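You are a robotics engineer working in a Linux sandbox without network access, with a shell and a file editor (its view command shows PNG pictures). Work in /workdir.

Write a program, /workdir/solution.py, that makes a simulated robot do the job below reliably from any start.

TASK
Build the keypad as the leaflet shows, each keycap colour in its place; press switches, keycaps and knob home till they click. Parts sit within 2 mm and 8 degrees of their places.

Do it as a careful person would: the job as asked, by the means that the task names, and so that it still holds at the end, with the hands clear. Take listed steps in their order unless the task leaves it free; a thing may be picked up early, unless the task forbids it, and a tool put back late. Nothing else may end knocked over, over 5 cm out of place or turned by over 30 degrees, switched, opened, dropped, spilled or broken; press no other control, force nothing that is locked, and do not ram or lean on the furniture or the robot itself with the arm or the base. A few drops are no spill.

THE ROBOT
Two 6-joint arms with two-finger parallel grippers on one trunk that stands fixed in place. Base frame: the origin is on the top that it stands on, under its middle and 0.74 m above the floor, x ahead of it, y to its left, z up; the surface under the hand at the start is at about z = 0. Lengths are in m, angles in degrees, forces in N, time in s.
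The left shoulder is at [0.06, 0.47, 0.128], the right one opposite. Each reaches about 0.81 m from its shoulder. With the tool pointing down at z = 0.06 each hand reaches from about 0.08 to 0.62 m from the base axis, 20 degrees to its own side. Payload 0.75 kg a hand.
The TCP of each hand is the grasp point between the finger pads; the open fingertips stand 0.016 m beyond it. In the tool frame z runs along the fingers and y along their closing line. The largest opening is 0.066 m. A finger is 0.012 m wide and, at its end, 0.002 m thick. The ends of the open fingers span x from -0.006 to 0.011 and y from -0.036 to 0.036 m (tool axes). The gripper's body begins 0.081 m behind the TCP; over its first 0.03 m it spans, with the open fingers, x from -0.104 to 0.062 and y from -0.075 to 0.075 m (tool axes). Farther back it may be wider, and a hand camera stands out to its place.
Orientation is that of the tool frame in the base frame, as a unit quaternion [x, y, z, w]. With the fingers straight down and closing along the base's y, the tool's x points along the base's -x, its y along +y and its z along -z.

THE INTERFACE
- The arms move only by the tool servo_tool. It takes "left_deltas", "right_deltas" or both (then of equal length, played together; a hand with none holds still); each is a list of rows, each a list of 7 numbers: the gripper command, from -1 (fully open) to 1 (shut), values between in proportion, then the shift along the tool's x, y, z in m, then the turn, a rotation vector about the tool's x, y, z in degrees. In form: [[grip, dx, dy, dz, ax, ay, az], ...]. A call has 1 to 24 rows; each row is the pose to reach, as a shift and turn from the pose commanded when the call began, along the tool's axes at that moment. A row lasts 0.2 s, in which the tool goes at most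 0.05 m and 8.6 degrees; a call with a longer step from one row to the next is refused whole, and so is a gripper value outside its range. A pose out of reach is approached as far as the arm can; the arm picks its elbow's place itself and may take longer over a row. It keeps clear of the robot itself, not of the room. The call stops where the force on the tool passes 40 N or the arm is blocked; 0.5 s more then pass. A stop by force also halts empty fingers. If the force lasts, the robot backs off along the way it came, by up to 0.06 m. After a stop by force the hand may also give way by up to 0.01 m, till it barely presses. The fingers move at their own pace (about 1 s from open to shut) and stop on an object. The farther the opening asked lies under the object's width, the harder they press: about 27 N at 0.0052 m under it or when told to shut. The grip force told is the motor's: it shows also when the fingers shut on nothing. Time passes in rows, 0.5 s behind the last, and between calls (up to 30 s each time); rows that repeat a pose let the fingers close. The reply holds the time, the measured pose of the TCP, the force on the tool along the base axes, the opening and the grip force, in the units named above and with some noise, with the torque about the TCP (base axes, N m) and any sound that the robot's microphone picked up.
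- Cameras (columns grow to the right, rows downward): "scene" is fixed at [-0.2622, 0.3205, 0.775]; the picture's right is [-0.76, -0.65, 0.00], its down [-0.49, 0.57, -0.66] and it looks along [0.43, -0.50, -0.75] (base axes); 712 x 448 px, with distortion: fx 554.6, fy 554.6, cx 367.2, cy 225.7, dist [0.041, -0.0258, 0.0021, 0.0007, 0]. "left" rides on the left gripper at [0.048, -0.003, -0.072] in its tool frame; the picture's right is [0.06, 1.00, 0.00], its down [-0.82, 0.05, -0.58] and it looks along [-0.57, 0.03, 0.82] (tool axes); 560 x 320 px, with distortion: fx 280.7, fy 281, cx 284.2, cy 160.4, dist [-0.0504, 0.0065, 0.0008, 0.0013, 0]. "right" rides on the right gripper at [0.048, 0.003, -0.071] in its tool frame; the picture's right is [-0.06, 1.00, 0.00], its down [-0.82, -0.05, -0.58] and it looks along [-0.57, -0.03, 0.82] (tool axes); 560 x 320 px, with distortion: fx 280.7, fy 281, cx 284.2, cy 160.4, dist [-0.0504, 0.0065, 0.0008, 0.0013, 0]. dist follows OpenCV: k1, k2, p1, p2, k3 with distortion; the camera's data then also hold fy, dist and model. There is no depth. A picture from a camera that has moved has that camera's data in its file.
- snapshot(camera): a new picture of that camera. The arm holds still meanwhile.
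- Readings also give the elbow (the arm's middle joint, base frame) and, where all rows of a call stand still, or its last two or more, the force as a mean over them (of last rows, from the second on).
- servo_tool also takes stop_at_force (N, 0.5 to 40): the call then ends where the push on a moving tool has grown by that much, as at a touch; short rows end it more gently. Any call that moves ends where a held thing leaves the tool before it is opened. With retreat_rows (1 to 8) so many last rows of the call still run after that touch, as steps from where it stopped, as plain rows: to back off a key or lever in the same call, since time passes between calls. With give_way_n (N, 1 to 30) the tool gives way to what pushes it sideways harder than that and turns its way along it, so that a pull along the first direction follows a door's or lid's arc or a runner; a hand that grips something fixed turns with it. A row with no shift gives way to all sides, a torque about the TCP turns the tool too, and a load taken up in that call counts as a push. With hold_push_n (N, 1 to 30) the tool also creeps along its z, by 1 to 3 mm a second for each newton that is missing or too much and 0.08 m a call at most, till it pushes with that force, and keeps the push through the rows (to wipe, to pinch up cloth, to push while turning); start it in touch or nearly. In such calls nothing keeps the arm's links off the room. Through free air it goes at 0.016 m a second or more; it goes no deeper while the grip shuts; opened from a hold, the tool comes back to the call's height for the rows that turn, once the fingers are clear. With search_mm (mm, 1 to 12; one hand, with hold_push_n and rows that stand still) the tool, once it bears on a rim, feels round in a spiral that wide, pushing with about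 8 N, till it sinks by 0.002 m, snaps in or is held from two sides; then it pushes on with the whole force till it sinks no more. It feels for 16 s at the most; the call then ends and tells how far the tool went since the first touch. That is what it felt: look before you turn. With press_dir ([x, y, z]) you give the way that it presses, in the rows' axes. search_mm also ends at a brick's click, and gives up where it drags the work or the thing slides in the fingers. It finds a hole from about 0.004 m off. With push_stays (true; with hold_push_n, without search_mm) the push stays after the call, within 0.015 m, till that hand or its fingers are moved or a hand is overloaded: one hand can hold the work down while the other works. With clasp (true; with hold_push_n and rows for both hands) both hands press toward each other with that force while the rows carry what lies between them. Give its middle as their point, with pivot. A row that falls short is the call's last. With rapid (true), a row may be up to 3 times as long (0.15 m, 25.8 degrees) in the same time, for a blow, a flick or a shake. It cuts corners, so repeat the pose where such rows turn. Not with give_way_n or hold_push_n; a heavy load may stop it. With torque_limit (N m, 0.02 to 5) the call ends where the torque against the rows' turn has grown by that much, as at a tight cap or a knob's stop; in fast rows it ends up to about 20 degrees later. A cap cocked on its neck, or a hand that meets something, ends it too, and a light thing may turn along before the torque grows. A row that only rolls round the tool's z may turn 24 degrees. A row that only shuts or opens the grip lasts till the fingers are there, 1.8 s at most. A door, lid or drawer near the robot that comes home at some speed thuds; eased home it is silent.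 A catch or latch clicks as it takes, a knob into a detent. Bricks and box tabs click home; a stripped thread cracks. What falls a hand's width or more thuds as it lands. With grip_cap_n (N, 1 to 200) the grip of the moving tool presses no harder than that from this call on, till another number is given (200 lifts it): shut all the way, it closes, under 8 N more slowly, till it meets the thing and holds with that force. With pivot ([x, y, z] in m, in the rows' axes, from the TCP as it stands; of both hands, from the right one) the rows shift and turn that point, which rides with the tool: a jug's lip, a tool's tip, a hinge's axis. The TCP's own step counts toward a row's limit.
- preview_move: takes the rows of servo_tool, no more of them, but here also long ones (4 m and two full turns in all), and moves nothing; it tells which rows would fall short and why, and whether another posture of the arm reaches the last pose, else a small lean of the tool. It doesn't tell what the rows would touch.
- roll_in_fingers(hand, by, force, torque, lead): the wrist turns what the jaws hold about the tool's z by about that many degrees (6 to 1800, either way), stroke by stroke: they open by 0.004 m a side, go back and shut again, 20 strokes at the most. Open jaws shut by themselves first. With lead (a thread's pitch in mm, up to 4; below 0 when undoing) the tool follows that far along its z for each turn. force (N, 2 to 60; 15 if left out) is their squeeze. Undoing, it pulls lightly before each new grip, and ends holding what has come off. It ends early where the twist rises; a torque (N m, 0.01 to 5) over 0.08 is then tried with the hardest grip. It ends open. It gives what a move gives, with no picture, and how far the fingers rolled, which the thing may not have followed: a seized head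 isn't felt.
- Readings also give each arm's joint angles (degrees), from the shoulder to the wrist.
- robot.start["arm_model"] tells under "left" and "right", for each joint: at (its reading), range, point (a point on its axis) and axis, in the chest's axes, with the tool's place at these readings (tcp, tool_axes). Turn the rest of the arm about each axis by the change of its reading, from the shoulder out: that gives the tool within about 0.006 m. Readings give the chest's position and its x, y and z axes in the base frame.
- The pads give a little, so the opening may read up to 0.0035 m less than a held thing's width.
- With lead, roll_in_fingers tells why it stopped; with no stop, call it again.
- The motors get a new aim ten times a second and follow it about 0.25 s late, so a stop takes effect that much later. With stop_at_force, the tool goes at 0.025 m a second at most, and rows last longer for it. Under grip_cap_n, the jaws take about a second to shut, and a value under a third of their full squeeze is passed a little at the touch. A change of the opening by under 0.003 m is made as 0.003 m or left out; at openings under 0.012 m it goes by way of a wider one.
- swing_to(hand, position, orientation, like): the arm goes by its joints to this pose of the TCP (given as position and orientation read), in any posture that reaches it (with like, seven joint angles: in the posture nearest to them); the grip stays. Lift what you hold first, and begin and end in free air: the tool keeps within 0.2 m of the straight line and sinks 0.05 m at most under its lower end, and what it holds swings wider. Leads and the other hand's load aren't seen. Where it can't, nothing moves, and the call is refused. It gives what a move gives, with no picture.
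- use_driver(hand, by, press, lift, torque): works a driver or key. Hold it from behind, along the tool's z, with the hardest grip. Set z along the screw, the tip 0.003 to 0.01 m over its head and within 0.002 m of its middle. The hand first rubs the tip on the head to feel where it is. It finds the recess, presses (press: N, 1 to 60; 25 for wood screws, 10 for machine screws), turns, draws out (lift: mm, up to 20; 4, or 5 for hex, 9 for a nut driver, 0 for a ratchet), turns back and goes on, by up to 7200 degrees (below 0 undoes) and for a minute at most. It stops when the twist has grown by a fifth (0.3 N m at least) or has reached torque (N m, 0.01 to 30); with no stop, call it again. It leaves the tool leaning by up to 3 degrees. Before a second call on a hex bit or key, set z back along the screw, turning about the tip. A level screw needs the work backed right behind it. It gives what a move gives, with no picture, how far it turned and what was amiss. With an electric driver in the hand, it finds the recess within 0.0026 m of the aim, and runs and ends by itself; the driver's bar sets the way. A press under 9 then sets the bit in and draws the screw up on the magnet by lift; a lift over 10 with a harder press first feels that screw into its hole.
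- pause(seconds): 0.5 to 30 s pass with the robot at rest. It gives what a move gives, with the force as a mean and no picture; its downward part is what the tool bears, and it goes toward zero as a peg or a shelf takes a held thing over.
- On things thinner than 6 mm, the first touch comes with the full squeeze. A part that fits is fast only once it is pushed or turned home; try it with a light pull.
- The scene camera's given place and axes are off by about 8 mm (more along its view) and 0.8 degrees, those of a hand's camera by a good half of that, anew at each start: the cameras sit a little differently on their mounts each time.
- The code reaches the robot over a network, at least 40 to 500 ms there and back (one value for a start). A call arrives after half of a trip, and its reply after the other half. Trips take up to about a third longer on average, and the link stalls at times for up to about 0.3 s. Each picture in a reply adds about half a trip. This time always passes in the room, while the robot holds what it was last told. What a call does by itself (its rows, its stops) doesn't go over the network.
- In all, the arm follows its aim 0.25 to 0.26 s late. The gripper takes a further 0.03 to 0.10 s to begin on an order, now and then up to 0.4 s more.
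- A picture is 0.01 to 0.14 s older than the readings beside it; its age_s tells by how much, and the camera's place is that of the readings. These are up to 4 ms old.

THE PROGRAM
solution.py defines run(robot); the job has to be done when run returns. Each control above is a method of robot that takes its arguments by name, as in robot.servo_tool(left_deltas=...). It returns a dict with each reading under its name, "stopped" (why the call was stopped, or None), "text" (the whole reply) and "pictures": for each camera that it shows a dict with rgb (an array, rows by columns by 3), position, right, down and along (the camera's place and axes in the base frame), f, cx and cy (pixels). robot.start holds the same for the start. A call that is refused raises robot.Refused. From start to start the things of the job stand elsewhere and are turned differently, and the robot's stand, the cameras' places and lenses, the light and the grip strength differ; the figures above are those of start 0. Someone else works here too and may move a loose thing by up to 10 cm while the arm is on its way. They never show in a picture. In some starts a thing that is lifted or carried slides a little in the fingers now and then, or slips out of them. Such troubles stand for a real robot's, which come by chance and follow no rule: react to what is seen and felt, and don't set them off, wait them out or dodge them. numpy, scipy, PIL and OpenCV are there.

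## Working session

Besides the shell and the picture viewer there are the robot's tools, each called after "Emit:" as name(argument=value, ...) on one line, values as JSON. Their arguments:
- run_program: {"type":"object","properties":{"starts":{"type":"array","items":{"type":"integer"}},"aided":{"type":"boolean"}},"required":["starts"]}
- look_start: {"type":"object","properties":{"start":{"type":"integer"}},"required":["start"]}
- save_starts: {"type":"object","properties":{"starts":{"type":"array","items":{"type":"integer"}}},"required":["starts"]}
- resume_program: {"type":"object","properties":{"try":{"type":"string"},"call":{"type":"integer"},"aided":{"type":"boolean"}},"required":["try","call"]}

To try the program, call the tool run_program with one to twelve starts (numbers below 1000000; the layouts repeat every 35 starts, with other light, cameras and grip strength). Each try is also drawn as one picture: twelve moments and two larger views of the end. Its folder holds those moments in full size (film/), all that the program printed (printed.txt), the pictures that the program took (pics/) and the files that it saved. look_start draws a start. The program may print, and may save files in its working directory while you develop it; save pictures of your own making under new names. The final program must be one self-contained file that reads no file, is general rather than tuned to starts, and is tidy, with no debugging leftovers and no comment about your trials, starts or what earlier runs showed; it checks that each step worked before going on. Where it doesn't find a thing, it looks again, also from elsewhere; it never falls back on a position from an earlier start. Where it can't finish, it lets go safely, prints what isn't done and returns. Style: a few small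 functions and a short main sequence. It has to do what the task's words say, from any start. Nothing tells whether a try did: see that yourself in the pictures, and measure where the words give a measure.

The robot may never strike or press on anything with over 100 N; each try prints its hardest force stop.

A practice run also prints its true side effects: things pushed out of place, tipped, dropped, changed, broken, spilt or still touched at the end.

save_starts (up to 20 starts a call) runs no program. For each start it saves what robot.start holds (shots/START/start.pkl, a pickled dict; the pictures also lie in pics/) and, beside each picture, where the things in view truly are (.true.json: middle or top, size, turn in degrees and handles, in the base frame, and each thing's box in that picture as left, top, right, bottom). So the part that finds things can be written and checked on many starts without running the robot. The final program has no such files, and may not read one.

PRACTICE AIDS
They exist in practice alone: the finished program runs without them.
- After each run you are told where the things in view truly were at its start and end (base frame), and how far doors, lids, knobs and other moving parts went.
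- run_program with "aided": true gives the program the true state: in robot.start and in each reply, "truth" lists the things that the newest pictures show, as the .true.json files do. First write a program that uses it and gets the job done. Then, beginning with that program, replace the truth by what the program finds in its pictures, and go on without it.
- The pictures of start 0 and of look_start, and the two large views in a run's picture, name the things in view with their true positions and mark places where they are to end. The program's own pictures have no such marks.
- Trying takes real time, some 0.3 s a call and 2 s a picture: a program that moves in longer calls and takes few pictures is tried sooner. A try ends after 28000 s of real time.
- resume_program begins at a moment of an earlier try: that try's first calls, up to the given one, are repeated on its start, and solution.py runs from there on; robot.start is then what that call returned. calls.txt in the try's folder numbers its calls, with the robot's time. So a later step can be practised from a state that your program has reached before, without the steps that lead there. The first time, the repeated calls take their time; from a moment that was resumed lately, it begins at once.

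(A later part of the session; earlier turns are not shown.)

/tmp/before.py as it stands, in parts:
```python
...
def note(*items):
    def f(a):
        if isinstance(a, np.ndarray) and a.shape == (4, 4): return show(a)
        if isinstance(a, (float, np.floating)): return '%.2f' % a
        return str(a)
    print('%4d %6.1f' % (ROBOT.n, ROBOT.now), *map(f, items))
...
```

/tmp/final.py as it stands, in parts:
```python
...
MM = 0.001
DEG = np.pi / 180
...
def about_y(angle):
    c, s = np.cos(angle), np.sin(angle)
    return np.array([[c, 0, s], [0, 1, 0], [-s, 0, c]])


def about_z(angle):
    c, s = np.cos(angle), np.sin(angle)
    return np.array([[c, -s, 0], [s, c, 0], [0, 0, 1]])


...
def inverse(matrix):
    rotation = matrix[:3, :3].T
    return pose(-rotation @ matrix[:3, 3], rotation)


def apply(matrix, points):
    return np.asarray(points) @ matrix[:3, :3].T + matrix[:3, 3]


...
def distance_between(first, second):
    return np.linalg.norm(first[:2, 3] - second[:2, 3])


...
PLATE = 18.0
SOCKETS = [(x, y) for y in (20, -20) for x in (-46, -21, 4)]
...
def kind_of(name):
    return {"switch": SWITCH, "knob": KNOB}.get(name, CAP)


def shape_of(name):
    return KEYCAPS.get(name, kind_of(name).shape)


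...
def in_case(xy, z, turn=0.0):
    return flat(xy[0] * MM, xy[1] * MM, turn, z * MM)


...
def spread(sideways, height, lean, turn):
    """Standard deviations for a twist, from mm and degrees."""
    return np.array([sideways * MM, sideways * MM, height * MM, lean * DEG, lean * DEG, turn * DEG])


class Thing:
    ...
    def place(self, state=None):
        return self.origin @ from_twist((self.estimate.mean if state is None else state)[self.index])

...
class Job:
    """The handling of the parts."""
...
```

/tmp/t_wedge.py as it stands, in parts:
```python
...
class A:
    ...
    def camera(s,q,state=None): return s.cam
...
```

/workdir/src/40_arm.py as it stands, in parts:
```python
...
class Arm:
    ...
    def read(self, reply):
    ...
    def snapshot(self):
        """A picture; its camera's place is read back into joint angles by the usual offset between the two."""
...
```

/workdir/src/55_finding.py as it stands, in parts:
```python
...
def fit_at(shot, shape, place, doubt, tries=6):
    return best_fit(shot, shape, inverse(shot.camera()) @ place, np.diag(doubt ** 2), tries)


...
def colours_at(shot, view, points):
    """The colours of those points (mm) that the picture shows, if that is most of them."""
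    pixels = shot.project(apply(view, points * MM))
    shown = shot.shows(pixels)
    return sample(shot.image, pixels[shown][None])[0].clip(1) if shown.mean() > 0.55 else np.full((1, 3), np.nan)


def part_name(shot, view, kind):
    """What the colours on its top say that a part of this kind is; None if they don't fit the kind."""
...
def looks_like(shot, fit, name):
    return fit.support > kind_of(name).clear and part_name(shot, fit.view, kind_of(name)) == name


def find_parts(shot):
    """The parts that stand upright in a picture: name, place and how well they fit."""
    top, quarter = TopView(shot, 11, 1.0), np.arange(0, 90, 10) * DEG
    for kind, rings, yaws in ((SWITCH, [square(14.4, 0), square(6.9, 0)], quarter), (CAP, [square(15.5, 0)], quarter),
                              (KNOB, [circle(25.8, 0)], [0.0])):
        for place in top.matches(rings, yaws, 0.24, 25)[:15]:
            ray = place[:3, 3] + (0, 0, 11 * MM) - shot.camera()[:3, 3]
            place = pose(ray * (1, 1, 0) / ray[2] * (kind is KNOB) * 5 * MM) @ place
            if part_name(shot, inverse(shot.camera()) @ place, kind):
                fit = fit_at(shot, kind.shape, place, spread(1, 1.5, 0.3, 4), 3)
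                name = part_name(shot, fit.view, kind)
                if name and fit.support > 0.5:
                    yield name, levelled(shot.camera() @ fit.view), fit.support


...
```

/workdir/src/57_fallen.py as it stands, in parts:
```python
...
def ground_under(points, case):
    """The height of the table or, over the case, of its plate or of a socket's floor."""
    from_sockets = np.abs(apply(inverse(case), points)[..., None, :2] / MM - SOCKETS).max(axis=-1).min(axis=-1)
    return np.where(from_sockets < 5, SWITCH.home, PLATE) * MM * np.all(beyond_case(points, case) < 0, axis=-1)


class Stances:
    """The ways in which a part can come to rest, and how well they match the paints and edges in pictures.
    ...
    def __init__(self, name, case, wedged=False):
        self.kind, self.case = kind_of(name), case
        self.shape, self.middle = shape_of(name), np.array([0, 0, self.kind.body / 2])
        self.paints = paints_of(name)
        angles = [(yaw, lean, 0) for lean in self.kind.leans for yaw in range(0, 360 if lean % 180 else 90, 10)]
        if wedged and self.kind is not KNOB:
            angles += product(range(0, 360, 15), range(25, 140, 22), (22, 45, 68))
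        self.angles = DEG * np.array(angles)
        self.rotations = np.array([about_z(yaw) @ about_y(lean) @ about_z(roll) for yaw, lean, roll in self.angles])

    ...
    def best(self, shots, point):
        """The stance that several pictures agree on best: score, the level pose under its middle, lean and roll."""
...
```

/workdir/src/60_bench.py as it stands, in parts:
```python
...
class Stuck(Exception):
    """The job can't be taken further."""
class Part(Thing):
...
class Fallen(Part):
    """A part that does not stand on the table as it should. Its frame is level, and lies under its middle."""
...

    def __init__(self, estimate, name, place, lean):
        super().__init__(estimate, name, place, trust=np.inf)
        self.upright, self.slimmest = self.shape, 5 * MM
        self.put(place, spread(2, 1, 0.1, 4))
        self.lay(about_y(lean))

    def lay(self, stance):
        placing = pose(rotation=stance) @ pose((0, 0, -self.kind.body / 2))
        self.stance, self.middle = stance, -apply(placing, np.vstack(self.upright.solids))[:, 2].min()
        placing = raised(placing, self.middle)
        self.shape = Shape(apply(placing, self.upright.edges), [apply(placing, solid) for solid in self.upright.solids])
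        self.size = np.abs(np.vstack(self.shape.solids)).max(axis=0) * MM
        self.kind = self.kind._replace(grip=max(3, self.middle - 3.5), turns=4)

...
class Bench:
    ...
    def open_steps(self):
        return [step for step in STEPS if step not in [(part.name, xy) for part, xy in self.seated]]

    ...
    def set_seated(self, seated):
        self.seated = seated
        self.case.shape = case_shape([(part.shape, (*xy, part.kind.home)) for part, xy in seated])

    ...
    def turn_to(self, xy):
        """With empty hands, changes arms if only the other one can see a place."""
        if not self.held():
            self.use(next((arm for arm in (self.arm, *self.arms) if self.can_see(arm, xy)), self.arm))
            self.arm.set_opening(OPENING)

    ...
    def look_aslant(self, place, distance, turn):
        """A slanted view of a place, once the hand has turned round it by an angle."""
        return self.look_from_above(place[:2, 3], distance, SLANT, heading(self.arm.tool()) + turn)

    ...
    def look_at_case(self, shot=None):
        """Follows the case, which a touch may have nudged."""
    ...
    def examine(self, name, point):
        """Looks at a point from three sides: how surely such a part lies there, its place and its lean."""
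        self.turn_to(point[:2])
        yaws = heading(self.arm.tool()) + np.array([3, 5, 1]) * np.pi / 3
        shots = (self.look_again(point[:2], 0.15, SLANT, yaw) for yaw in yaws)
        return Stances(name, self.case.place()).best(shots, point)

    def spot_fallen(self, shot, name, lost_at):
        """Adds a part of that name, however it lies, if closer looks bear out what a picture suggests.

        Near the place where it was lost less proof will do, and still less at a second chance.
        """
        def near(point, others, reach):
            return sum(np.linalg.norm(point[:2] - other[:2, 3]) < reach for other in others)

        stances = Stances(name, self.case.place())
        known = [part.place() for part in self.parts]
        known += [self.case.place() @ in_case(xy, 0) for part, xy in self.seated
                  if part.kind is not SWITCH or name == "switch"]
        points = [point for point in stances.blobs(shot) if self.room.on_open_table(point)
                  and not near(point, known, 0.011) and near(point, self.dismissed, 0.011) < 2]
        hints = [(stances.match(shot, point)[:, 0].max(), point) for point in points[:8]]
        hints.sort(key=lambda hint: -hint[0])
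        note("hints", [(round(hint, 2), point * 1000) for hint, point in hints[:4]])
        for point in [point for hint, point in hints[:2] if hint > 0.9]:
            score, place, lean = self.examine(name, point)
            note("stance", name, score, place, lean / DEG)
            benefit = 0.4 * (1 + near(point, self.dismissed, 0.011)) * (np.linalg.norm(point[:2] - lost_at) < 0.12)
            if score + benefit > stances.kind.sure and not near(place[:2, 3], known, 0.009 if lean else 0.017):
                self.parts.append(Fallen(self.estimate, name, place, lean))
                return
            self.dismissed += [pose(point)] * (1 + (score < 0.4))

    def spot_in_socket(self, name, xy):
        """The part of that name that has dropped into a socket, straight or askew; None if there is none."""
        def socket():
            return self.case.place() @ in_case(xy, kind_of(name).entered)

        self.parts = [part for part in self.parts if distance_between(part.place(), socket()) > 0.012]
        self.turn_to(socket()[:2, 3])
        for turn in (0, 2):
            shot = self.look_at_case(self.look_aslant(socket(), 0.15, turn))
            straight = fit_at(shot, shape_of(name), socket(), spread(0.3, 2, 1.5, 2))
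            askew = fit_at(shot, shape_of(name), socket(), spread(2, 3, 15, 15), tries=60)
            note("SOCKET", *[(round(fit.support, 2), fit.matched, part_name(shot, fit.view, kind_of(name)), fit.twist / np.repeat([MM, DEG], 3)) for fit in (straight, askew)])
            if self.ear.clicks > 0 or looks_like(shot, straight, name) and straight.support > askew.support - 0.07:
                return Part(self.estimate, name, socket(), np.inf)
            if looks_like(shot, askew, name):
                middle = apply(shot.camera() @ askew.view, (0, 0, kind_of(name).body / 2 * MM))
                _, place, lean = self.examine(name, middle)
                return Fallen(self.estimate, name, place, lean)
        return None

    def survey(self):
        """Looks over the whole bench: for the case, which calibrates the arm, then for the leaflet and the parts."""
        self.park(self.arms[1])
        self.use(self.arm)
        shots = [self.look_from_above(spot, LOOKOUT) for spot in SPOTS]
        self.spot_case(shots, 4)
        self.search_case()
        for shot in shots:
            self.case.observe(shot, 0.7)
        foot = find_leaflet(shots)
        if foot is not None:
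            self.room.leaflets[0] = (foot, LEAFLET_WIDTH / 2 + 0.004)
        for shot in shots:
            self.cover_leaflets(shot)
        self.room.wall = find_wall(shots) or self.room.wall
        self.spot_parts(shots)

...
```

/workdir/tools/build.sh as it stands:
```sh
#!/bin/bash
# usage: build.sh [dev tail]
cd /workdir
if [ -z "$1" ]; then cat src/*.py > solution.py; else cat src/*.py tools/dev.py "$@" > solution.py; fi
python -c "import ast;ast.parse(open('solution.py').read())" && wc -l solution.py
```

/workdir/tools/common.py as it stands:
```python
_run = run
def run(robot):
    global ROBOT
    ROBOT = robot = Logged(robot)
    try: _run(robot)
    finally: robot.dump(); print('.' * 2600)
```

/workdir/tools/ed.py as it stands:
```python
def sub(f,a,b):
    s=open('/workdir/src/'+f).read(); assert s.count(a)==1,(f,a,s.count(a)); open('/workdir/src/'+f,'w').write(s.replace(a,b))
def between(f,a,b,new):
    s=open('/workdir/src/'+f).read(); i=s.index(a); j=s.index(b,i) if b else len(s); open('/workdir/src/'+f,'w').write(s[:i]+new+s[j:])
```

```bash
cd /workdir; python - <<'E'
exec(open('tools/ed.py').read())
sub('57_fallen.py','range(25, 140, 22)','range(20, 150, 20)')
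sub('55_finding.py','''def find_parts(shot):''','''def floor_is_hidden(shots, socket):
    """Whether pictures show a switch's socket, but none of them the green circuit board at its bottom."""
    grid, shares = np.array(list(product(np.linspace(-4, 4, 7), np.linspace(-4, 4, 7), [15.6]))), []
    for shot in shots:
        red, green, blue = colours_at(shot, inverse(shot.camera()) @ socket, grid).T
        if not np.isnan(green).any():
            shares.append(np.mean(2 * green > 1.12 * (red + blue)))
    return max(shares, default=1) < 0.3


def find_parts(shot):''')
f='60_bench.py'
sub(f,'''    def __init__(self, estimate, name, place, lean):''','''    def __init__(self, estimate, name, place, lean, roll):''')
sub(f,'''        self.lay(about_y(lean))
''','''        self.lay(about_y(lean) @ about_z(roll))
        self.kind = self.kind._replace(width=max(self.kind.width, 2 * self.size[1] / MM))
''')
sub(f,'''how surely such a part lies there, its place and its lean."""''','''how surely such a part lies there, its place, lean and roll."""''')
sub(f,'''        return Stances(name, self.case.place()).best(shots, point)
''','''        return Stances(name, self.case.place(), wedged=ground_under(point, self.case.place()) > 0).best(shots, point)
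''')
sub(f,'''            score, place, lean = self.examine(name, point)
            note("stance", name, score, place, lean / DEG)''','''            score, place, lean, roll = self.examine(name, point)
            note("stance", name, score, place, lean / DEG, roll / DEG)''')
sub(f,'''self.parts.append(Fallen(self.estimate, name, place, lean))''','''self.parts.append(Fallen(self.estimate, name, place, lean, roll))''')
between(f,'''    def spot_in_socket(self, name, xy):''','''    def survey''','''    def spot_wedged(self, shots):
        """A switch that, however it lies, hides the floor of an open socket in these pictures; else None."""
        for name, xy in self.open_steps():
            socket = self.case.place() @ in_case(xy, 0)
            chances = 3 - sum(distance_between(socket, place) < 0.011 for place in self.dismissed)
            if name == "switch" and chances > 0 and floor_is_hidden(shots, socket):
                score, *stance = self.examine(name, apply(socket, (0, 0, (PLATE + 5) * MM)))
                note("WEDGED", xy, score, inverse(self.case.place()) @ stance[0], np.array(stance[1:]) / DEG)
                if score > 0.6:
                    return Fallen(self.estimate, name, *stance)
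        return None

    def spot_in_socket(self, name, xy):
        """The part of that name that has dropped into a socket, straight, askew or wedged; None if there is none."""
        def socket():
            return self.case.place() @ in_case(xy, kind_of(name).entered)

        self.parts = [part for part in self.parts if distance_between(part.place(), socket()) > 0.012]
        self.turn_to(socket()[:2, 3])
        shots = []
        for turn in (0, 2):
            shots.append(shot := self.look_at_case(self.look_aslant(socket(), 0.15, turn)))
            straight = fit_at(shot, shape_of(name), socket(), spread(0.3, 2, 1.5, 2))
            askew = fit_at(shot, shape_of(name), socket(), spread(2, 3, 15, 15), tries=60)
            note("SOCKET", *[(round(fit.support, 2), fit.matched, part_name(shot, fit.view, kind_of(name)), fit.twist / np.repeat([MM, DEG], 3)) for fit in (straight, askew)])
            if self.ear.clicks > 0 or looks_like(shot, straight, name) and straight.support > askew.support - 0.07:
                return Part(self.estimate, name, socket(), np.inf)
            if looks_like(shot, askew, name):
                middle = apply(shot.camera() @ askew.view, (0, 0, kind_of(name).body / 2 * MM))
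                return Fallen(self.estimate, name, *self.examine(name, middle)[1:])
        return self.spot_wedged(shots)

''')
E
cat > tools/wedge.py <<'E'
# dev only: goes on from a try in which four switches are seated and the fifth has slipped
_init = Job.__init__
def init(self, robot):
    start = dict(robot.pause(seconds=0.5)); start['pictures'] = {s: robot.snapshot(camera=s)['pictures'][s] for s in ('left', 'right')}
    robot.start = start
    _init(self, robot)
    b = self.bench
    b.set_seated([(Part(b.estimate, 'switch', np.eye(4), 1), xy) for xy in SOCKETS[:4]])
    self.step_in_doubt = ('switch', SOCKETS[4])
Job.__init__ = init
_fit = Job.fit_part
def fit_part(self, name, xy):
    if name != 'switch': raise Stuck('enough')
    _fit(self, name, xy)
Job.fit_part = fit_part
E
tools/build.sh tools/wedge.py tools/common.py; python - <<'E'
import glob,os
ns=sorted(int(os.path.basename(f).split('_')[0]) for f in glob.glob('/workdir/runs/042_start119/pics/*.png')); ns=[n for n in ns if n]
cs=[l.split() for l in open('/workdir/runs/042_start119/calls.txt') if 'snapshot' in l]
print(len(ns),len(cs),[(n,c[0]) for n,c in zip(ns,cs) if 620<n<665])
E
```

```text
2179 solution.py
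354 354 [(623, '570'), (625, '572'), (632, '578'), (635, '581'), (648, '594'), (651, '597'), (654, '600'), (657, '603'), (660, '606')]
```

Emit:
resume_program(try="042_start119", call=594)

```text
start 119: the program ran to its end; ended at 1860 s after 472 calls; force stops 0; side effects: none; picture: runs/043_start119/film.png
truly, at the start (base frame, m): keypad case middle [0.203, -0.093, 0.016], turned -88.0 degrees; key switch middle [0.255, 0.032, 0.008], turned -76.0 degrees; red keycap middle [0.345, -0.154, 0.005], turned 176.0 degrees; key switch middle [0.297, -0.235, 0.008], turned 56.0 degrees; yellow keycap middle [0.293, -0.013, 0.005], turned -123.0 degrees; key switch middle [0.176, 0.091, 0.008], turned 127.0 degrees; green keycap middle [0.269, -0.402, 0.005], turned -165.0 degrees; key switch middle [0.245, -0.269, 0.008], turned 5.0 degrees; blue keycap middle [0.188, -0.244, 0.005], turned 49.0 degrees; key switch middle [0.1, 0.039, 0.008], turned -134.0 degrees; white keycap middle [0.325, -0.088, 0.005], turned -134.0 degrees; key switch middle [0.085, -0.051, 0.008], turned 55.0 degrees; purple keycap middle [0.089, -0.106, 0.005], turned 157.0 degrees; volume knob middle [0.164, -0.311, 0.008], turned 5.0 degrees; clock leaflet middle [0.517, 0.51, 0.133], turned -90.0 degrees; gold cover plate middle [0.323, 0.51, 0.014], turned -88.0 degrees
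truly, at the end (base frame, m): keypad case middle [0.192, -0.012, 0.016], turned -100.0 degrees; key switch middle [0.22, 0.03, 0.021], turned 170.0 degrees; red keycap middle [0.345, -0.154, 0.005], turned 176.0 degrees; key switch middle [0.181, 0.037, 0.021], turned 80.0 degrees; yellow keycap middle [0.293, -0.013, 0.005], turned -123.0 degrees; key switch middle [0.216, 0.005, 0.021], turned 80.0 degrees; green keycap middle [0.269, -0.402, 0.005], turned -165.0 degrees; key switch middle [0.211, -0.02, 0.021], turned 170.0 degrees; blue keycap middle [0.188, -0.244, 0.005], turned 49.0 degrees; key switch middle [0.172, -0.013, 0.021], turned 170.0 degrees; white keycap middle [0.325, -0.088, 0.005], turned -134.0 degrees; key switch middle [0.176, 0.012, 0.021], turned 80.0 degrees; purple keycap middle [0.089, -0.106, 0.005], turned 157.0 degrees; volume knob middle [0.164, -0.311, 0.008], turned 5.0 degrees; gold cover plate middle [0.323, 0.51, 0.014], turned -88.0 degrees; cover rest middle [0.323, 0.51, 0.006], turned -90.0 degrees
........................................................................................................................................................................................................................................................................................................................................................................................................................................................................................................................................................................................................................................................................................................................................................................................................................................................................................................................................................................................................................................................................................................................................................................................................................................................................................................................................................................................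...........................................................................................................................................................................................................................................................................................................................................................................................................................................................................................................................................................................................................................................................................................................................................................................................................................................................................................................................................................................................................................................................................................................................................................................................................
```

```bash
cd /workdir; grep -v -E " (line|case|hold|study|found) |  push" runs/043_start119/printed.txt | cut -c1-230 | head -90
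```

```text
  73 1134.8 leaflet 0.17 [ 424. -218.    0.] rpy [ 0.   0.  -4.5]
  73 1134.8 wall 0.47 -584.00 114.00
  83 1155.6 SOCKET (np.float64(0.47), np.int64(46), None, array([-0.14, -0.15,  0.36, -0.49, -1.97,  0.82])) (np.float64(0.64), np.int64(54), None, array([ -0.3 ,  -1.6 ,  -5.47, -12.71, -19.52,  -4.  ]))
  86 1160.2 SOCKET (np.float64(0.43), np.int64(43), None, array([ 0.09, -0.03,  0.29,  1.13,  1.34,  2.72])) (np.float64(0.47), np.int64(60), None, array([ -2.1 ,  -2.48,  -2.55, -11.94,   0.57, -55.72]))
 102 1186.8 WEDGED (-21, -20) 1.46 [-21.25 -18.47  12.07] rpy [  0.01   0.09 115.64] [100.  22.]
 102 1186.8 RESCUE switch right 8.00 12.95 Choice(cost=np.float64(0.6300560386137648), turn=np.float64(1.5707963267948966), skew=0.0, play=11) 23.00
 111 1205.5 grasp [ 1.54 -1.31 -0.95] rpy [-0.07  0.39  0.23] 11.80
 118 1216.5 rest [271.45 -97.88   1.46] rpy [-0.27 -0.41 89.78] [3.  5.1 7.3]
 125 1228.5 SOCKET (np.float64(0.64), np.int64(69), None, array([ 0.11, -0.27, -3.1 ,  1.72,  1.31, -0.16])) (np.float64(0.64), np.int64(70), None, array([ 0.17, -0.06, -3.94,  2.82,  2.15, -0.  ]))
 135 1242.8 SOCKET (np.float64(0.43), np.int64(59), None, array([-0.17,  0.  , -7.12,  0.14, -0.14,  0.16])) (np.float64(0.43), np.int64(58), None, array([-1.04,  0.63, -6.03,  0.65,  1.36,  0.34]))
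 138 1248.3 hints [(np.float64(1.92), array([ 269.8 , -100.26,    7.  ])), (np.float64(1.55), array([212.02, -59.56,  25.  ])), (np.float64(1.36), array([186.7, -83.3,   7. ])), (np.float64(1.16), array([167.57, -78.24,   7.  ]))]
 154 1277.5 stance switch 1.97 [ 271.79 -100.52    0.  ] rpy [0. 0. 0.] 99.00 0.00
 155 1282.3 RESCUE switch right -35.00 2.40 Choice(cost=np.float64(0.9927698487909666), turn=np.float64(0.0), skew=0.0, play=11) -78.00
 164 1296.8 grasp [ 0.19 -0.86 -0.09] rpy [ 0.19 -0.03  0.2 ] 15.10
 178 1314.2 rest [270.11 -99.84  -0.65] rpy [  0.12  -0.11 179.93] [1.6 1.8 5.5]
 185 1327.9 PLAN switch right -8.00 1.31 None 0.00
 188 1334.0 confirm 0.90 [ 0.57  0.56 -0.57] switch
 190 1336.4 confirm 0.90 [0.29 0.13 0.2 ] switch
 194 1344.7 grasp [ 0.36 -0.41 -0.42] rpy [-0.04  0.16 -0.09] 14.20
 205 1361.5 down [-0.03  0.09 13.79] [0.9 6.1 6.5] 0 True
 207 1365.6 pressed 1
 210 1369.7 first 1
 210 1369.7 SEATED switch 1
 210 1369.7 PLAN switch left -22.00 2.60 None 0.00
 244 1425.2 confirm 0.93 [-5.22  4.8  -2.27] switch
 246 1427.6 confirm 0.97 [-0.09  0.    0.37] switch
 254 1442.9 grasp [ 0.04 -0.37 -0.78] rpy [0.04 0.02 0.17] 15.10
 265 1459.1 down [-0.31 -0.13 16.08] [-2.2 11.4  6.3] 0 True
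 271 1470.7 pressed 0
 272 1470.7 after [ 1.78  0.36 12.74] False
 275 1474.4 SLID 0.92 [-1.27  0.03  0.52] rpy [0.13 7.49 3.19]
 281 1485.9 down [ 0.11  0.02 15.82] [ 0.9 -0.3  6.5] 0 True
 287 1497.0 pressed 0
 288 1497.0 SLID 0.85 [-1.93  0.4   4.87] rpy [ 0.07 11.37  1.59]
 288 1497.0 after [-0.62  1.52 17.13] True
 289 1498.9 ABORT False
 290 1500.9 PLAN switch left -3.10 2.20 [270. -60.   0.] rpy [0. 0. 0.] None
 292 1506.2 SLIPPED switch [223.87 -37.9   72.49] rpy [-177.32   -1.75   77.15]
 298 1516.6 SOCKET (np.float64(0.51), np.int64(58), None, array([-0.43, -0.11, -4.49,  1.52,  1.52, -0.18])) (np.float64(0.48), np.int64(62), None, array([-0.67,  0.39, -2.91,  5.87, 13.5 , -0.45]))
 301 1521.1 SOCKET (np.float64(0.42), np.int64(57), None, array([-0.14, -0.15, -1.73,  4.23, -0.72,  0.11])) (np.float64(0.4), np.int64(61), None, array([-0.62,  0.38, -0.44,  9.76,  8.99, -0.37]))
 304 1525.3 hints [(np.float64(1.76), array([173.05,  -8.93,  20.2 ])), (np.float64(0.78), array([378.81,  31.55,   7.  ])), (np.float64(0.68), array([287.35, -23.69,   7.  ])), (np.float64(0.61), array([215.41, -76.38,  25.  ]))]
 320 1559.5 stance switch 0.04 [172.27  -9.86  12.  ] rpy [ 0.  0. 80.] 139.00 0.00
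 323 1568.9 hints [(np.float64(1.33), array([208.33, -58.48,  25.  ])), (np.float64(0.49), array([174.13, -50.34,  25.  ])), (np.float64(0.36), array([216.64, -78.26,   7.  ])), (np.float64(0.33), array([233.01,   2.02,   7.  ]))]
 332 1596.1 stance switch 0.50 [205.72 -53.38  18.  ] rpy [  0.   0. 180.] 100.00 22.00
 335 1604.3 hints [(np.float64(2.11), array([203.86, -52.6 ,  25.  ])), (np.float64(0.79), array([150.97, -41.97,  25.  ])), (np.float64(0.39), array([144.9 , -60.67,  25.  ])), (np.float64(0.24), array([284.12, -17.44,   7.  ]))]
 351 1636.7 stance switch 0.52 [204.84 -62.36  12.  ] rpy [   0.    0. -100.] 139.00 0.00
 354 1644.7 hints [(np.float64(1.62), array([207.97, -46.94,  25.  ])), (np.float64(1.0), array([287.79, -20.35,   7.  ])), (np.float64(0.58), array([150.92, -46.83,  25.  ])), (np.float64(0.49), array([174.87, -50.15,  25.  ]))]
 363 1670.5 stance switch 0.41 [208.02 -51.56  18.  ] rpy [  0.   0. -15.] 100.00 22.00
 379 1696.3 stance switch -0.12 [291.59  -9.73   3.  ] rpy [ 0.  0. 60.] 0.00 0.00
 382 1701.1 hints [(np.float64(0.17), array([147.07, -60.93,  25.  ])), (np.float64(0.13), array([174.4 , -50.34,  25.  ]))]
 385 1708.0 hints [(np.float64(2.21), array([417.4, -37.5,   7. ])), (np.float64(1.22), array([430.35, -57.35,   7.  ])), (np.float64(1.18), array([436.08,  -3.9 ,   7.  ])), (np.float64(1.11), array([495.74,  12.68,   7.  ]))]
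 395 1729.8 stance switch 1.74 [416.54 -37.33   0.  ] rpy [  0.   0. 140.] 99.00 0.00
 396 1734.4 RESCUE switch left -35.00 2.47 Choice(cost=np.float64(1.0665386514418005), turn=np.float64(0.0), skew=0.0, play=11) -78.00
 416 1762.7 grasp [ 2.69  1.14 -1.32] rpy [-0.24  0.25  0.22] 15.10
 424 1777.5 rest [ 271.51 -100.59   -1.56] rpy [ -0.04  -0.09 -89.73] [ 1.9 -3.6  2.1]
 432 1794.1 PLAN switch right -8.00 1.71 None 0.00
 444 1811.6 confirm 0.88 [-1.76 -1.09 -0.64] switch
 446 1814.3 confirm 0.92 [0.49 0.15 0.16] switch
 450 1822.4 grasp [-0.21  0.82  0.47] rpy [ 0.05 -0.04 -0.17] 15.00
 463 1843.3 down [ 0.17 -0.2  16.16] [-1.4 -5.   1.6] 0 True
 466 1849.1 pressed 1
 469 1853.2 first 1
 469 1853.2 SEATED switch 1
Stopped: Stuck('enough') - not done: red keycap, yellow keycap, green keycap, blue keycap, white keycap, purple keycap, knob
......................................................................................................................................................................................................................................
```

```bash
cd /workdir; cp -r src /tmp/src_043; tools/build.sh tools/common.py; sed -i "s/; print('.' \* 2600)/; print('.' * 1200)/" tools/common.py tools/dev.py; grep -n "'\.' \*" tools/common.py tools/dev.py
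```

```text
2164 solution.py
tools/common.py:6:    finally: robot.dump(); print('.' * 1200)
```

Emit:
run_program(starts=[140,141,144,146,148,150,152,153,154,164,168,169])

```text
start 140: the program ran to its end; ended at 929 s after 661 calls; force stops 0; side effects: none; picture: runs/044_start140/film.png
truly, at the start (base frame, m): keypad case middle [0.204, 0.176, 0.016], turned -168.0 degrees; key switch middle [0.192, -0.215, 0.008], turned -46.0 degrees; red keycap middle [0.264, -0.404, 0.005], turned 129.0 degrees; key switch middle [0.106, -0.096, 0.008], turned -104.0 degrees; yellow keycap middle [0.029, -0.323, 0.005], turned -45.0 degrees; key switch middle [0.236, 0.025, 0.008], turned 14.0 degrees; green keycap middle [0.107, -0.322, 0.005], turned -168.0 degrees; key switch middle [0.263, -0.258, 0.008], turned 113.0 degrees; blue keycap middle [0.187, -0.147, 0.005], turned -125.0 degrees; key switch middle [0.193, -0.094, 0.008], turned -43.0 degrees; white keycap middle [0.336, -0.213, 0.005], turned 56.0 degrees; key switch middle [0.252, -0.072, 0.008], turned -30.0 degrees; purple keycap middle [0.232, -0.114, 0.005], turned 154.0 degrees; volume knob middle [0.221, -0.353, 0.008], turned 14.0 degrees; keypad leaflet middle [0.504, -0.097, 0.133], turned -87.0 degrees; brass thumb nut middle [0.345, 0.27, 0.007], turned -90.0 degrees
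truly, at the end (base frame, m): keypad case middle [0.205, 0.169, 0.016], turned -168.0 degrees; key switch middle [0.221, 0.193, 0.021], turned -168.0 degrees; red keycap middle [0.254, 0.159, 0.03], turned 15.0 degrees; key switch middle [0.197, 0.188, 0.021], turned -168.0 degrees; yellow keycap middle [0.229, 0.154, 0.03], turned 13.0 degrees; key switch middle [0.254, 0.159, 0.021], turned 12.0 degrees; green keycap middle [0.205, 0.148, 0.03], turned -168.0 degrees; key switch middle [0.246, 0.198, 0.021], turned 12.0 degrees; blue keycap middle [0.246, 0.198, 0.03], turned 103.0 degrees; key switch middle [0.205, 0.148, 0.021], turned -169.0 degrees; white keycap middle [0.221, 0.193, 0.03], turned 12.0 degrees; key switch middle [0.229, 0.154, 0.021], turned 12.0 degrees; purple keycap middle [0.197, 0.188, 0.03], turned 102.0 degrees; volume knob middle [0.162, 0.17, 0.029], turned -98.0 degrees; black sleeve middle [0.288, 0.335, 0.01], turned 90.0 degrees; brass thumb nut middle [0.345, 0.33, 0.007], turned -90.0 degrees
.....................................................................................................................................................................................................................................................................................................................................................................................................................................................................................................................................................................................................................................................................................................................................................................................................................................................................................................................................................................................................................................................................................................................................................................................................................................................................................................................................................................................................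..............................................................................................................................................................................................................................................................................................................................................................................................................................................................................................................................................................................................................................................................................................................................................................................................................................................................................................................................................................................................................................................................................................................................................................................................

start 141: the program ran to its end; ended at 924 s after 565 calls; force stops 0; side effects: none; picture: runs/044_start141/film.png
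truly, at the start (base frame, m): keypad case middle [0.198, -0.243, 0.016], turned -177.0 degrees; key switch middle [0.181, 0.031, 0.008], turned 92.0 degrees; red keycap middle [0.18, -0.152, 0.005], turned -151.0 degrees; key switch middle [0.262, -0.094, 0.008], turned -135.0 degrees; yellow keycap middle [0.068, -0.226, 0.005], turned -83.0 degrees; key switch middle [0.11, -0.003, 0.008], turned 136.0 degrees; green keycap middle [0.255, -0.158, 0.005], turned 140.0 degrees; key switch middle [0.225, -0.025, 0.008], turned -35.0 degrees; blue keycap middle [0.255, -0.352, 0.005], turned -78.0 degrees; key switch middle [0.062, -0.074, 0.008], turned 40.0 degrees; white keycap middle [0.119, -0.143, 0.005], turned -29.0 degrees; key switch middle [0.073, -0.175, 0.008], turned 139.0 degrees; purple keycap middle [0.155, -0.344, 0.005], turned -142.0 degrees; volume knob middle [0.277, -0.034, 0.008], turned -74.0 degrees; clock leaflet middle [0.517, 0.46, 0.133], turned -90.0 degrees; gold cover plate middle [0.323, 0.46, 0.014], turned -88.0 degrees
truly, at the end (base frame, m): keypad case middle [0.197, -0.243, 0.016], turned -177.0 degrees; red keycap middle [0.244, -0.261, 0.03], turned -83.0 degrees; yellow keycap middle [0.219, -0.262, 0.03], turned -87.0 degrees; green keycap middle [0.194, -0.264, 0.03], turned 93.0 degrees; key switch middle [0.194, -0.264, 0.021], turned -88.0 degrees; blue keycap middle [0.242, -0.221, 0.03], turned 3.0 degrees; key switch middle [0.192, -0.224, 0.021], turned -177.0 degrees; white keycap middle [0.217, -0.222, 0.03], turned 3.0 degrees; purple keycap middle [0.192, -0.224, 0.03], turned -176.0 degrees; volume knob middle [0.155, -0.236, 0.029], turned -55.0 degrees; gold cover plate middle [0.323, 0.46, 0.014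], turned -88.0 degrees; cover rest middle [0.323, 0.46, 0.006], turned -90.0 degrees; clock leaflet middle [0.517, 0.46, 0.133], turned -90.0 degrees; clock base middle [0.203, 0.46, 0.024], turned -90.0 degrees; black sleeve middle [0.288, 0.285, 0.01], turned 90.0 degrees; brass thumb nut middle [0.345, 0.28, 0.007], turned -90.0 degrees
.........................................................................................................................................................................................................................................................................................................................................................................................................................................................................................................................................................................................................................................................................................................................................................................................................................................................................................................................................................................................................................................................................................................................................................................................................................................................................................................................................................................................................................................................................................................................................................................................................................................................................................................................................................................................................................................................................................................................................................................................................................................................................................................................................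..........................................................................................................................................................................................................................................................................................................................................................................................................................................................

start 144: the program ran to its end; ended at 814 s after 532 calls; force stops 0; side effects: none; picture: runs/044_start144/film.png
truly, at the start (base frame, m): keypad case middle [0.245, -0.143, 0.016], turned -174.0 degrees; key switch middle [0.145, -0.132, 0.008], turned 104.0 degrees; red keycap middle [0.371, -0.085, 0.005], turned 107.0 degrees; key switch middle [0.442, -0.039, 0.008], turned -109.0 degrees; yellow keycap middle [0.386, -0.3, 0.005], turned 136.0 degrees; key switch middle [0.332, 0.159, 0.008], turned 39.0 degrees; green keycap middle [0.235, -0.267, 0.005], turned 65.0 degrees; key switch middle [0.318, 0.067, 0.008], turned 138.0 degrees; blue keycap middle [0.346, -0.157, 0.005], turned -160.0 degrees; key switch middle [0.178, -0.009, 0.008], turned 60.0 degrees; white keycap middle [0.367, -0.236, 0.005], turned -140.0 degrees; key switch middle [0.256, -0.042, 0.008], turned -96.0 degrees; purple keycap middle [0.445, -0.289, 0.005], turned 18.0 degrees; volume knob middle [0.379, -0.426, 0.008], turned 175.0 degrees; red power module middle [0.273, 0.26, 0.008], turned -96.0 degrees; blue timer module middle [0.333, 0.26, 0.006], turned -82.0 degrees
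truly, at the end (base frame, m): keypad case middle [0.245, -0.142, 0.016], turned -174.0 degrees; key switch middle [0.243, -0.163, 0.021], turned 6.0 degrees; red keycap middle [0.293, -0.158, 0.03], turned 96.0 degrees; key switch middle [0.289, -0.118, 0.021], turned 96.0 degrees; yellow keycap middle [0.268, -0.16, 0.03], turned 96.0 degrees; key switch middle [0.239, -0.123, 0.021], turned -174.0 degrees; green keycap middle [0.243, -0.163, 0.03], turned 6.0 degrees; key switch middle [0.264, -0.12, 0.021], turned 6.0 degrees; blue keycap middle [0.289, -0.118, 0.03], turned -84.0 degrees; key switch middle [0.268, -0.16, 0.021], turned 5.0 degrees; white keycap middle [0.264, -0.12, 0.03], turned -174.0 degrees; key switch middle [0.293, -0.158, 0.021], turned -174.0 degrees; purple keycap middle [0.239, -0.123, 0.03], turned -84.0 degrees; volume knob middle [0.202, -0.137, 0.029], turned -139.0 degrees; clock base middle [0.303, 0.51, 0.024], turned -90.0 degrees; round buzzer middle [0.333, 0.335, 0.006], turned -90.0 degrees
..................................................................................................................................................................................................................................................................................................................................................................................................................................................................................................................................................................................................................................................................................................................................................................................................................................................................................................................................................................................................................................................................................................................................................................................................................................................................................................................................................................................................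.................................................................................................................................................................................................................................................................................................................................................................................................................................................................................................................................................................................................................................................................................................................................................................................................................................................................................................................................................................................................................................................................................................................................................................................................

start 146: the program ran to its end; ended at 1287 s after 778 calls; force stops 1, the hardest at 40 N; side effects: none; picture: runs/044_start146/film.png
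truly, at the start (base frame, m): keypad case middle [0.374, 0.036, 0.016], turned 178.0 degrees; key switch middle [0.176, -0.205, 0.008], turned -177.0 degrees; red keycap middle [0.333, -0.422, 0.005], turned 144.0 degrees; key switch middle [0.216, -0.094, 0.008], turned -8.0 degrees; yellow keycap middle [0.33, -0.236, 0.005], turned -22.0 degrees; key switch middle [0.261, -0.127, 0.008], turned 159.0 degrees; green keycap middle [0.291, -0.337, 0.005], turned -22.0 degrees; key switch middle [0.323, -0.046, 0.008], turned -23.0 degrees; blue keycap middle [0.218, -0.487, 0.005], turned 40.0 degrees; key switch middle [0.345, -0.1, 0.008], turned -101.0 degrees; white keycap middle [0.351, -0.331, 0.005], turned 140.0 degrees; key switch middle [0.188, -0.059, 0.008], turned 42.0 degrees; purple keycap middle [0.094, -0.278, 0.005], turned -178.0 degrees; volume knob middle [0.292, -0.174, 0.008], turned -109.0 degrees; red power module middle [0.273, 0.21, 0.008], turned -96.0 degrees; blue timer module middle [0.333, 0.21, 0.006], turned -82.0 degrees
truly, at the end (base frame, m): keypad case middle [0.373, 0.034, 0.016], turned 179.0 degrees; red keycap middle [0.418, 0.012, 0.03], turned -1.0 degrees; yellow keycap middle [0.393, 0.013, 0.03], turned 88.0 degrees; key switch middle [0.394, 0.053, 0.021], turned -1.0 degrees; green keycap middle [0.368, 0.014, 0.03], turned 89.0 degrees; key switch middle [0.368, 0.014, 0.021], turned 179.0 degrees; blue keycap middle [0.419, 0.052, 0.03], turned -91.0 degrees; key switch middle [0.369, 0.054, 0.021], turned 89.0 degrees; white keycap middle [0.394, 0.053, 0.03], turned -93.0 degrees; key switch middle [0.419, 0.052, 0.021], turned 89.0 degrees; purple keycap middle [0.369, 0.054, 0.03], turned 178.0 degrees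; volume knob middle [0.331, 0.045, 0.029], turned 55.0 degrees; clock base middle [0.303, 0.46, 0.024], turned -90.0 degrees; gold cover plate middle [0.423, 0.46, 0.014], turned -88.0 degrees; cover rest middle [0.423, 0.46, 0.006], turned -90.0 degrees; round buzzer middle [0.333, 0.285, 0.006], turned -90.0 degrees
...............................................................................................................................................................................................................................................................................................................................................................................................................................................................................................................................................................................................................................................................................................................................................................................................................................................................................................................................................................................................................................................................................................................................................................................................................................................................................................................................................................................................................................................................................................................................................................................................................................................................................................................................................................................................................................................................................................................................................................................................................................................................................................................................................................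....................................................................................................................................................................................................................................................................................................................................................................................................................................

start 148: the program ran to its end; ended at 763 s after 505 calls; force stops 0; side effects: none; picture: runs/044_start148/film.png
truly, at the start (base frame, m): keypad case middle [0.27, -0.119, 0.016], turned 11.0 degrees; key switch middle [0.405, -0.135, 0.008], turned 125.0 degrees; red keycap middle [0.146, -0.15, 0.005], turned -146.0 degrees; key switch middle [0.41, -0.077, 0.008], turned 125.0 degrees; yellow keycap middle [0.311, -0.44, 0.005], turned 119.0 degrees; key switch middle [0.382, -0.015, 0.008], turned -92.0 degrees; green keycap middle [0.405, -0.374, 0.005], turned 47.0 degrees; key switch middle [0.368, -0.054, 0.008], turned -8.0 degrees; blue keycap middle [0.179, -0.529, 0.005], turned -14.0 degrees; key switch middle [0.35, -0.253, 0.008], turned 85.0 degrees; white keycap middle [0.309, -0.275, 0.005], turned -77.0 degrees; key switch middle [0.29, 0.033, 0.008], turned -118.0 degrees; purple keycap middle [0.111, -0.103, 0.005], turned 31.0 degrees; volume knob middle [0.21, -0.241, 0.008], turned -31.0 degrees; blue timer module middle [0.283, 0.21, 0.006], turned -82.0 degrees; red power module middle [0.223, 0.21, 0.008], turned -96.0 degrees
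truly, at the end (base frame, m): keypad case middle [0.269, -0.121, 0.016], turned 11.0 degrees; key switch middle [0.245, -0.105, 0.021], turned 11.0 degrees; red keycap middle [0.22, -0.109, 0.03], turned -79.0 degrees; key switch middle [0.269, -0.1, 0.021], turned 11.0 degrees; yellow keycap middle [0.245, -0.105, 0.03], turned 101.0 degrees; key switch middle [0.276, -0.14, 0.021], turned -169.0 degrees; green keycap middle [0.269, -0.1, 0.03], turned 11.0 degrees; key switch middle [0.227, -0.149, 0.021], turned 10.0 degrees; blue keycap middle [0.227, -0.149, 0.03], turned 101.0 degrees; key switch middle [0.22, -0.109, 0.021], turned -169.0 degrees; white keycap middle [0.252, -0.144, 0.03], turned -79.0 degrees; key switch middle [0.252, -0.144, 0.021], turned -169.0 degrees; purple keycap middle [0.276, -0.14, 0.03], turned 11.0 degrees; volume knob middle [0.312, -0.123, 0.029], turned -37.0 degrees; gold cover plate middle [0.373, 0.46, 0.014], turned -88.0 degrees; cover rest middle [0.373, 0.46, 0.006], turned -90.0 degrees
................................................................................................................................................................................................................................................................................................................................................................................................................................................................................................................................................................................................................................................................................................................................................................................................................................................................................................................................................................................................................................................................................................................................................................................................................................................................................................................................................................................................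...................................................................................................................................................................................................................................................................................................................................................................................................................................................................................................................................................................................................................................................................................................................................................................................................................................................................................................................................................................................................................................................................................................................................................................................................

start 150: the program ran to its end; ended at 848 s after 590 calls; force stops 0; side effects: none; picture: runs/044_start150/film.png
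truly, at the start (base frame, m): keypad case middle [0.276, -0.117, 0.016], turned 20.0 degrees; key switch middle [0.38, -0.088, 0.008], turned -156.0 degrees; red keycap middle [0.285, -0.373, 0.005], turned 144.0 degrees; key switch middle [0.317, 0.031, 0.008], turned -173.0 degrees; yellow keycap middle [0.272, -0.457, 0.005], turned -30.0 degrees; key switch middle [0.467, -0.051, 0.008], turned -112.0 degrees; green keycap middle [0.418, -0.138, 0.005], turned -105.0 degrees; key switch middle [0.251, -0.014, 0.008], turned 37.0 degrees; blue keycap middle [0.319, -0.218, 0.005], turned -91.0 degrees; key switch middle [0.144, 0.053, 0.008], turned -106.0 degrees; white keycap middle [0.145, -0.214, 0.005], turned -141.0 degrees; key switch middle [0.326, -0.026, 0.008], turned 39.0 degrees; purple keycap middle [0.469, -0.212, 0.005], turned 16.0 degrees; volume knob middle [0.387, 0.016, 0.008], turned 62.0 degrees; keypad leaflet middle [0.601, -0.173, 0.133], turned -90.0 degrees; blue timer module middle [0.333, 0.26, 0.006], turned -82.0 degrees
truly, at the end (base frame, m): keypad case middle [0.276, -0.117, 0.016], turned 20.0 degrees; key switch middle [0.249, -0.106, 0.021], turned -161.0 degrees; red keycap middle [0.226, -0.114, 0.03], turned -160.0 degrees; key switch middle [0.263, -0.143, 0.021], turned 110.0 degrees; yellow keycap middle [0.249, -0.106, 0.03], turned 20.0 degrees; key switch middle [0.286, -0.135, 0.021], turned 110.0 degrees; green keycap middle [0.273, -0.097, 0.03], turned -160.0 degrees; blue keycap middle [0.239, -0.152, 0.03], turned -70.0 degrees; white keycap middle [0.263, -0.143, 0.03], turned -161.0 degrees; key switch middle [0.239, -0.152, 0.021], turned -70.0 degrees; purple keycap middle [0.286, -0.135, 0.03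], turned -160.0 degrees; volume knob middle [0.319, -0.113, 0.029], turned -100.0 degrees; round buzzer middle [0.333, 0.335, 0.006], turned -90.0 degrees; gold cover plate middle [0.423, 0.51, 0.014], turned -88.0 degrees; black sleeve middle [0.388, 0.335, 0.01], turned 90.0 degrees; brass thumb nut middle [0.445, 0.33, 0.007], turned -90.0 degrees
..............................................................................................................................................................................................................................................................................................................................................................................................................................................................................................................................................................................................................................................................................................................................................................................................................................................................................................................................................................................................................................................................................................................................................................................................................................................................................................................................................................................................................................................................................................................................................................................................................................................................................................................................................................................................................................................................................................................................................................................................................................................................................................................................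.....................................................................................................................................................................................................................................................................................................................................................................................................................................................................

start 152: the program ran to its end; ended at 1164 s after 745 calls; force stops 0; side effects: none; picture: runs/044_start152/film.png
truly, at the start (base frame, m): keypad case middle [0.404, -0.307, 0.016], turned 102.0 degrees; key switch middle [0.249, -0.22, 0.008], turned 45.0 degrees; red keycap middle [0.294, -0.482, 0.005], turned -144.0 degrees; key switch middle [0.303, -0.189, 0.008], turned 77.0 degrees; yellow keycap middle [0.379, -0.086, 0.005], turned 126.0 degrees; key switch middle [0.301, 0.086, 0.008], turned 127.0 degrees; green keycap middle [0.251, -0.486, 0.005], turned 119.0 degrees; key switch middle [0.439, 0.089, 0.008], turned 50.0 degrees; blue keycap middle [0.278, -0.35, 0.005], turned -14.0 degrees; key switch middle [0.294, 0.132, 0.008], turned -172.0 degrees; white keycap middle [0.16, -0.108, 0.005], turned -40.0 degrees; key switch middle [0.287, -0.097, 0.008], turned 86.0 degrees; purple keycap middle [0.355, -0.189, 0.005], turned -174.0 degrees; volume knob middle [0.178, -0.277, 0.008], turned -80.0 degrees; red power module middle [0.273, 0.21, 0.008], turned -96.0 degrees; blue timer module middle [0.333, 0.21, 0.006], turned -82.0 degrees
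truly, at the end (base frame, m): keypad case middle [0.403, -0.307, 0.016], turned 102.0 degrees; key switch middle [0.388, -0.332, 0.021], turned 102.0 degrees; red keycap middle [0.393, -0.357, 0.03], turned -169.0 degrees; key switch middle [0.383, -0.308, 0.021], turned 12.0 degrees; yellow keycap middle [0.388, -0.332, 0.03], turned -168.0 degrees; key switch middle [0.432, -0.348, 0.021], turned -78.0 degrees; green keycap middle [0.383, -0.308, 0.03], turned -168.0 degrees; key switch middle [0.422, -0.299, 0.021], turned -168.0 degrees; blue keycap middle [0.432, -0.348, 0.03], turned 11.0 degrees; key switch middle [0.427, -0.324, 0.021], turned 12.0 degrees; white keycap middle [0.427, -0.324, 0.03], turned -168.0 degrees; key switch middle [0.393, -0.357, 0.021], turned 12.0 degrees; purple keycap middle [0.422, -0.299, 0.03], turned -78.0 degrees; volume knob middle [0.404, -0.264, 0.029], turned -109.0 degrees; gold cover plate middle [0.423, 0.46, 0.014], turned -88.0 degrees; round buzzer middle [0.333, 0.285, 0.006], turned -90.0 degrees
................................................................................................................................................................................................................................................................................................................................................................................................................................................................................................................................................................................................................................................................................................................................................................................................................................................................................................................................................................................................................................................................................................................................................................................................................................................................................................................................................................................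...................................................................................................................................................................................................................................................................................................................................................................................................................................................................................................................................................................................................................................................................................................................................................................................................................................................................................................................................................................................................................................................................................................................................................................................................................

start 153: the program ran to its end; ended at 786 s after 496 calls; force stops 0; side effects: none; picture: runs/044_start153/film.png
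truly, at the start (base frame, m): keypad case middle [0.215, -0.334, 0.016], turned -36.0 degrees; key switch middle [0.105, -0.045, 0.008], turned -143.0 degrees; red keycap middle [0.412, -0.25, 0.005], turned 19.0 degrees; key switch middle [0.374, -0.209, 0.008], turned 0.0 degrees; yellow keycap middle [0.24, -0.14, 0.005], turned -131.0 degrees; key switch middle [0.265, -0.03, 0.008], turned -113.0 degrees; green keycap middle [0.319, -0.425, 0.005], turned -142.0 degrees; key switch middle [0.331, 0.163, 0.008], turned 81.0 degrees; blue keycap middle [0.208, -0.047, 0.005], turned 135.0 degrees; key switch middle [0.241, 0.073, 0.008], turned 177.0 degrees; white keycap middle [0.321, -0.145, 0.005], turned 76.0 degrees; key switch middle [0.3, 0.026, 0.008], turned -75.0 degrees; purple keycap middle [0.364, -0.103, 0.005], turned 108.0 degrees; volume knob middle [0.312, -0.075, 0.008], turned -34.0 degrees; gold cover plate middle [0.373, 0.51, 0.014], turned -88.0 degrees; cover rest middle [0.373, 0.51, 0.006], turned -90.0 degrees
truly, at the end (base frame, m): keypad case middle [0.213, -0.334, 0.016], turned -35.0 degrees; red keycap middle [0.187, -0.291, 0.03], turned -35.0 degrees; yellow keycap middle [0.208, -0.306, 0.03], turned 145.0 degrees; green keycap middle [0.228, -0.32, 0.03], turned 145.0 degrees; blue keycap middle [0.164, -0.324, 0.03], turned 145.0 degrees; white keycap middle [0.185, -0.338, 0.03], turned -35.0 degrees; purple keycap middle [0.205, -0.353, 0.03], turned 55.0 degrees; volume knob middle [0.242, -0.366, 0.029], turned -58.0 degrees; gold cover plate middle [0.373, 0.51, 0.014], turned -88.0 degrees; cover rest middle [0.373, 0.51, 0.006], turned -90.0 degrees; brass thumb nut middle [0.395, 0.33, 0.007], turned -90.0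 degrees; black sleeve middle [0.338, 0.28, 0.01], turned 90.0 degrees; brass thumb nut middle [0.395, 0.27, 0.007], turned -90.0 degrees; blue timer module middle [0.283, 0.26, 0.006], turned -82.0 degrees; clock leaflet middle [0.567, 0.51, 0.133], turned -90.0 degrees; keypad leaflet middle [0.554, -0.205, 0.133], turned -93.0 degrees
............................................................................................................................................................................................................................................................................................................................................................................................................................................................................................................................................................................................................................................................................................................................................................................................................................................................................................................................................................................................................................................................................................................................................................................................................................................................................................................................................................................................................................................................................................................................................................................................................................................................................................................................................................................................................................................................................................................................................................................................................................................................................................................................................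.......................................................................................................................................................................................................................................................................................................................................................................................................................................................

start 154: the program ran to its end; ended at 791 s after 504 calls; force stops 0; side effects: none; picture: runs/044_start154/film.png
truly, at the start (base frame, m): keypad case middle [0.203, -0.093, 0.016], turned -88.0 degrees; key switch middle [0.255, 0.032, 0.008], turned -76.0 degrees; red keycap middle [0.345, -0.154, 0.005], turned 176.0 degrees; key switch middle [0.297, -0.235, 0.008], turned 56.0 degrees; yellow keycap middle [0.293, -0.013, 0.005], turned -123.0 degrees; key switch middle [0.176, 0.091, 0.008], turned 127.0 degrees; green keycap middle [0.269, -0.402, 0.005], turned -165.0 degrees; key switch middle [0.245, -0.269, 0.008], turned 5.0 degrees; blue keycap middle [0.188, -0.244, 0.005], turned 49.0 degrees; key switch middle [0.1, 0.039, 0.008], turned -134.0 degrees; white keycap middle [0.325, -0.088, 0.005], turned -134.0 degrees; key switch middle [0.085, -0.051, 0.008], turned 55.0 degrees; purple keycap middle [0.089, -0.106, 0.005], turned 157.0 degrees; volume knob middle [0.164, -0.311, 0.008], turned 5.0 degrees; clock leaflet middle [0.517, 0.51, 0.133], turned -90.0 degrees; gold cover plate middle [0.323, 0.51, 0.014], turned -88.0 degrees
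truly, at the end (base frame, m): keypad case middle [0.203, -0.095, 0.016], turned -88.0 degrees; red keycap middle [0.221, -0.048, 0.03], turned -178.0 degrees; key switch middle [0.221, -0.048, 0.021], turned 92.0 degrees; yellow keycap middle [0.222, -0.073, 0.03], turned -89.0 degrees; key switch middle [0.181, -0.049, 0.021], turned -178.0 degrees; green keycap middle [0.223, -0.098, 0.03], turned -87.0 degrees; blue keycap middle [0.181, -0.049, 0.03], turned 92.0 degrees; white keycap middle [0.182, -0.074, 0.03], turned -88.0 degrees; purple keycap middle [0.183, -0.099, 0.03], turned 94.0 degrees; volume knob middle [0.195, -0.137, 0.029], turned 8.0 degrees; gold cover plate middle [0.323, 0.51, 0.014], turned -88.0 degrees; cover rest middle [0.323, 0.51, 0.006], turned -90.0 degrees; clock leaflet middle [0.517, 0.51, 0.133], turned -90.0 degrees; brass thumb nut middle [0.345, 0.33, 0.007], turned -90.0 degrees; black sleeve middle [0.288, 0.335, 0.01], turned 90.0 degrees; clock base middle [0.203, 0.51, 0.024], turned -90.0 degrees
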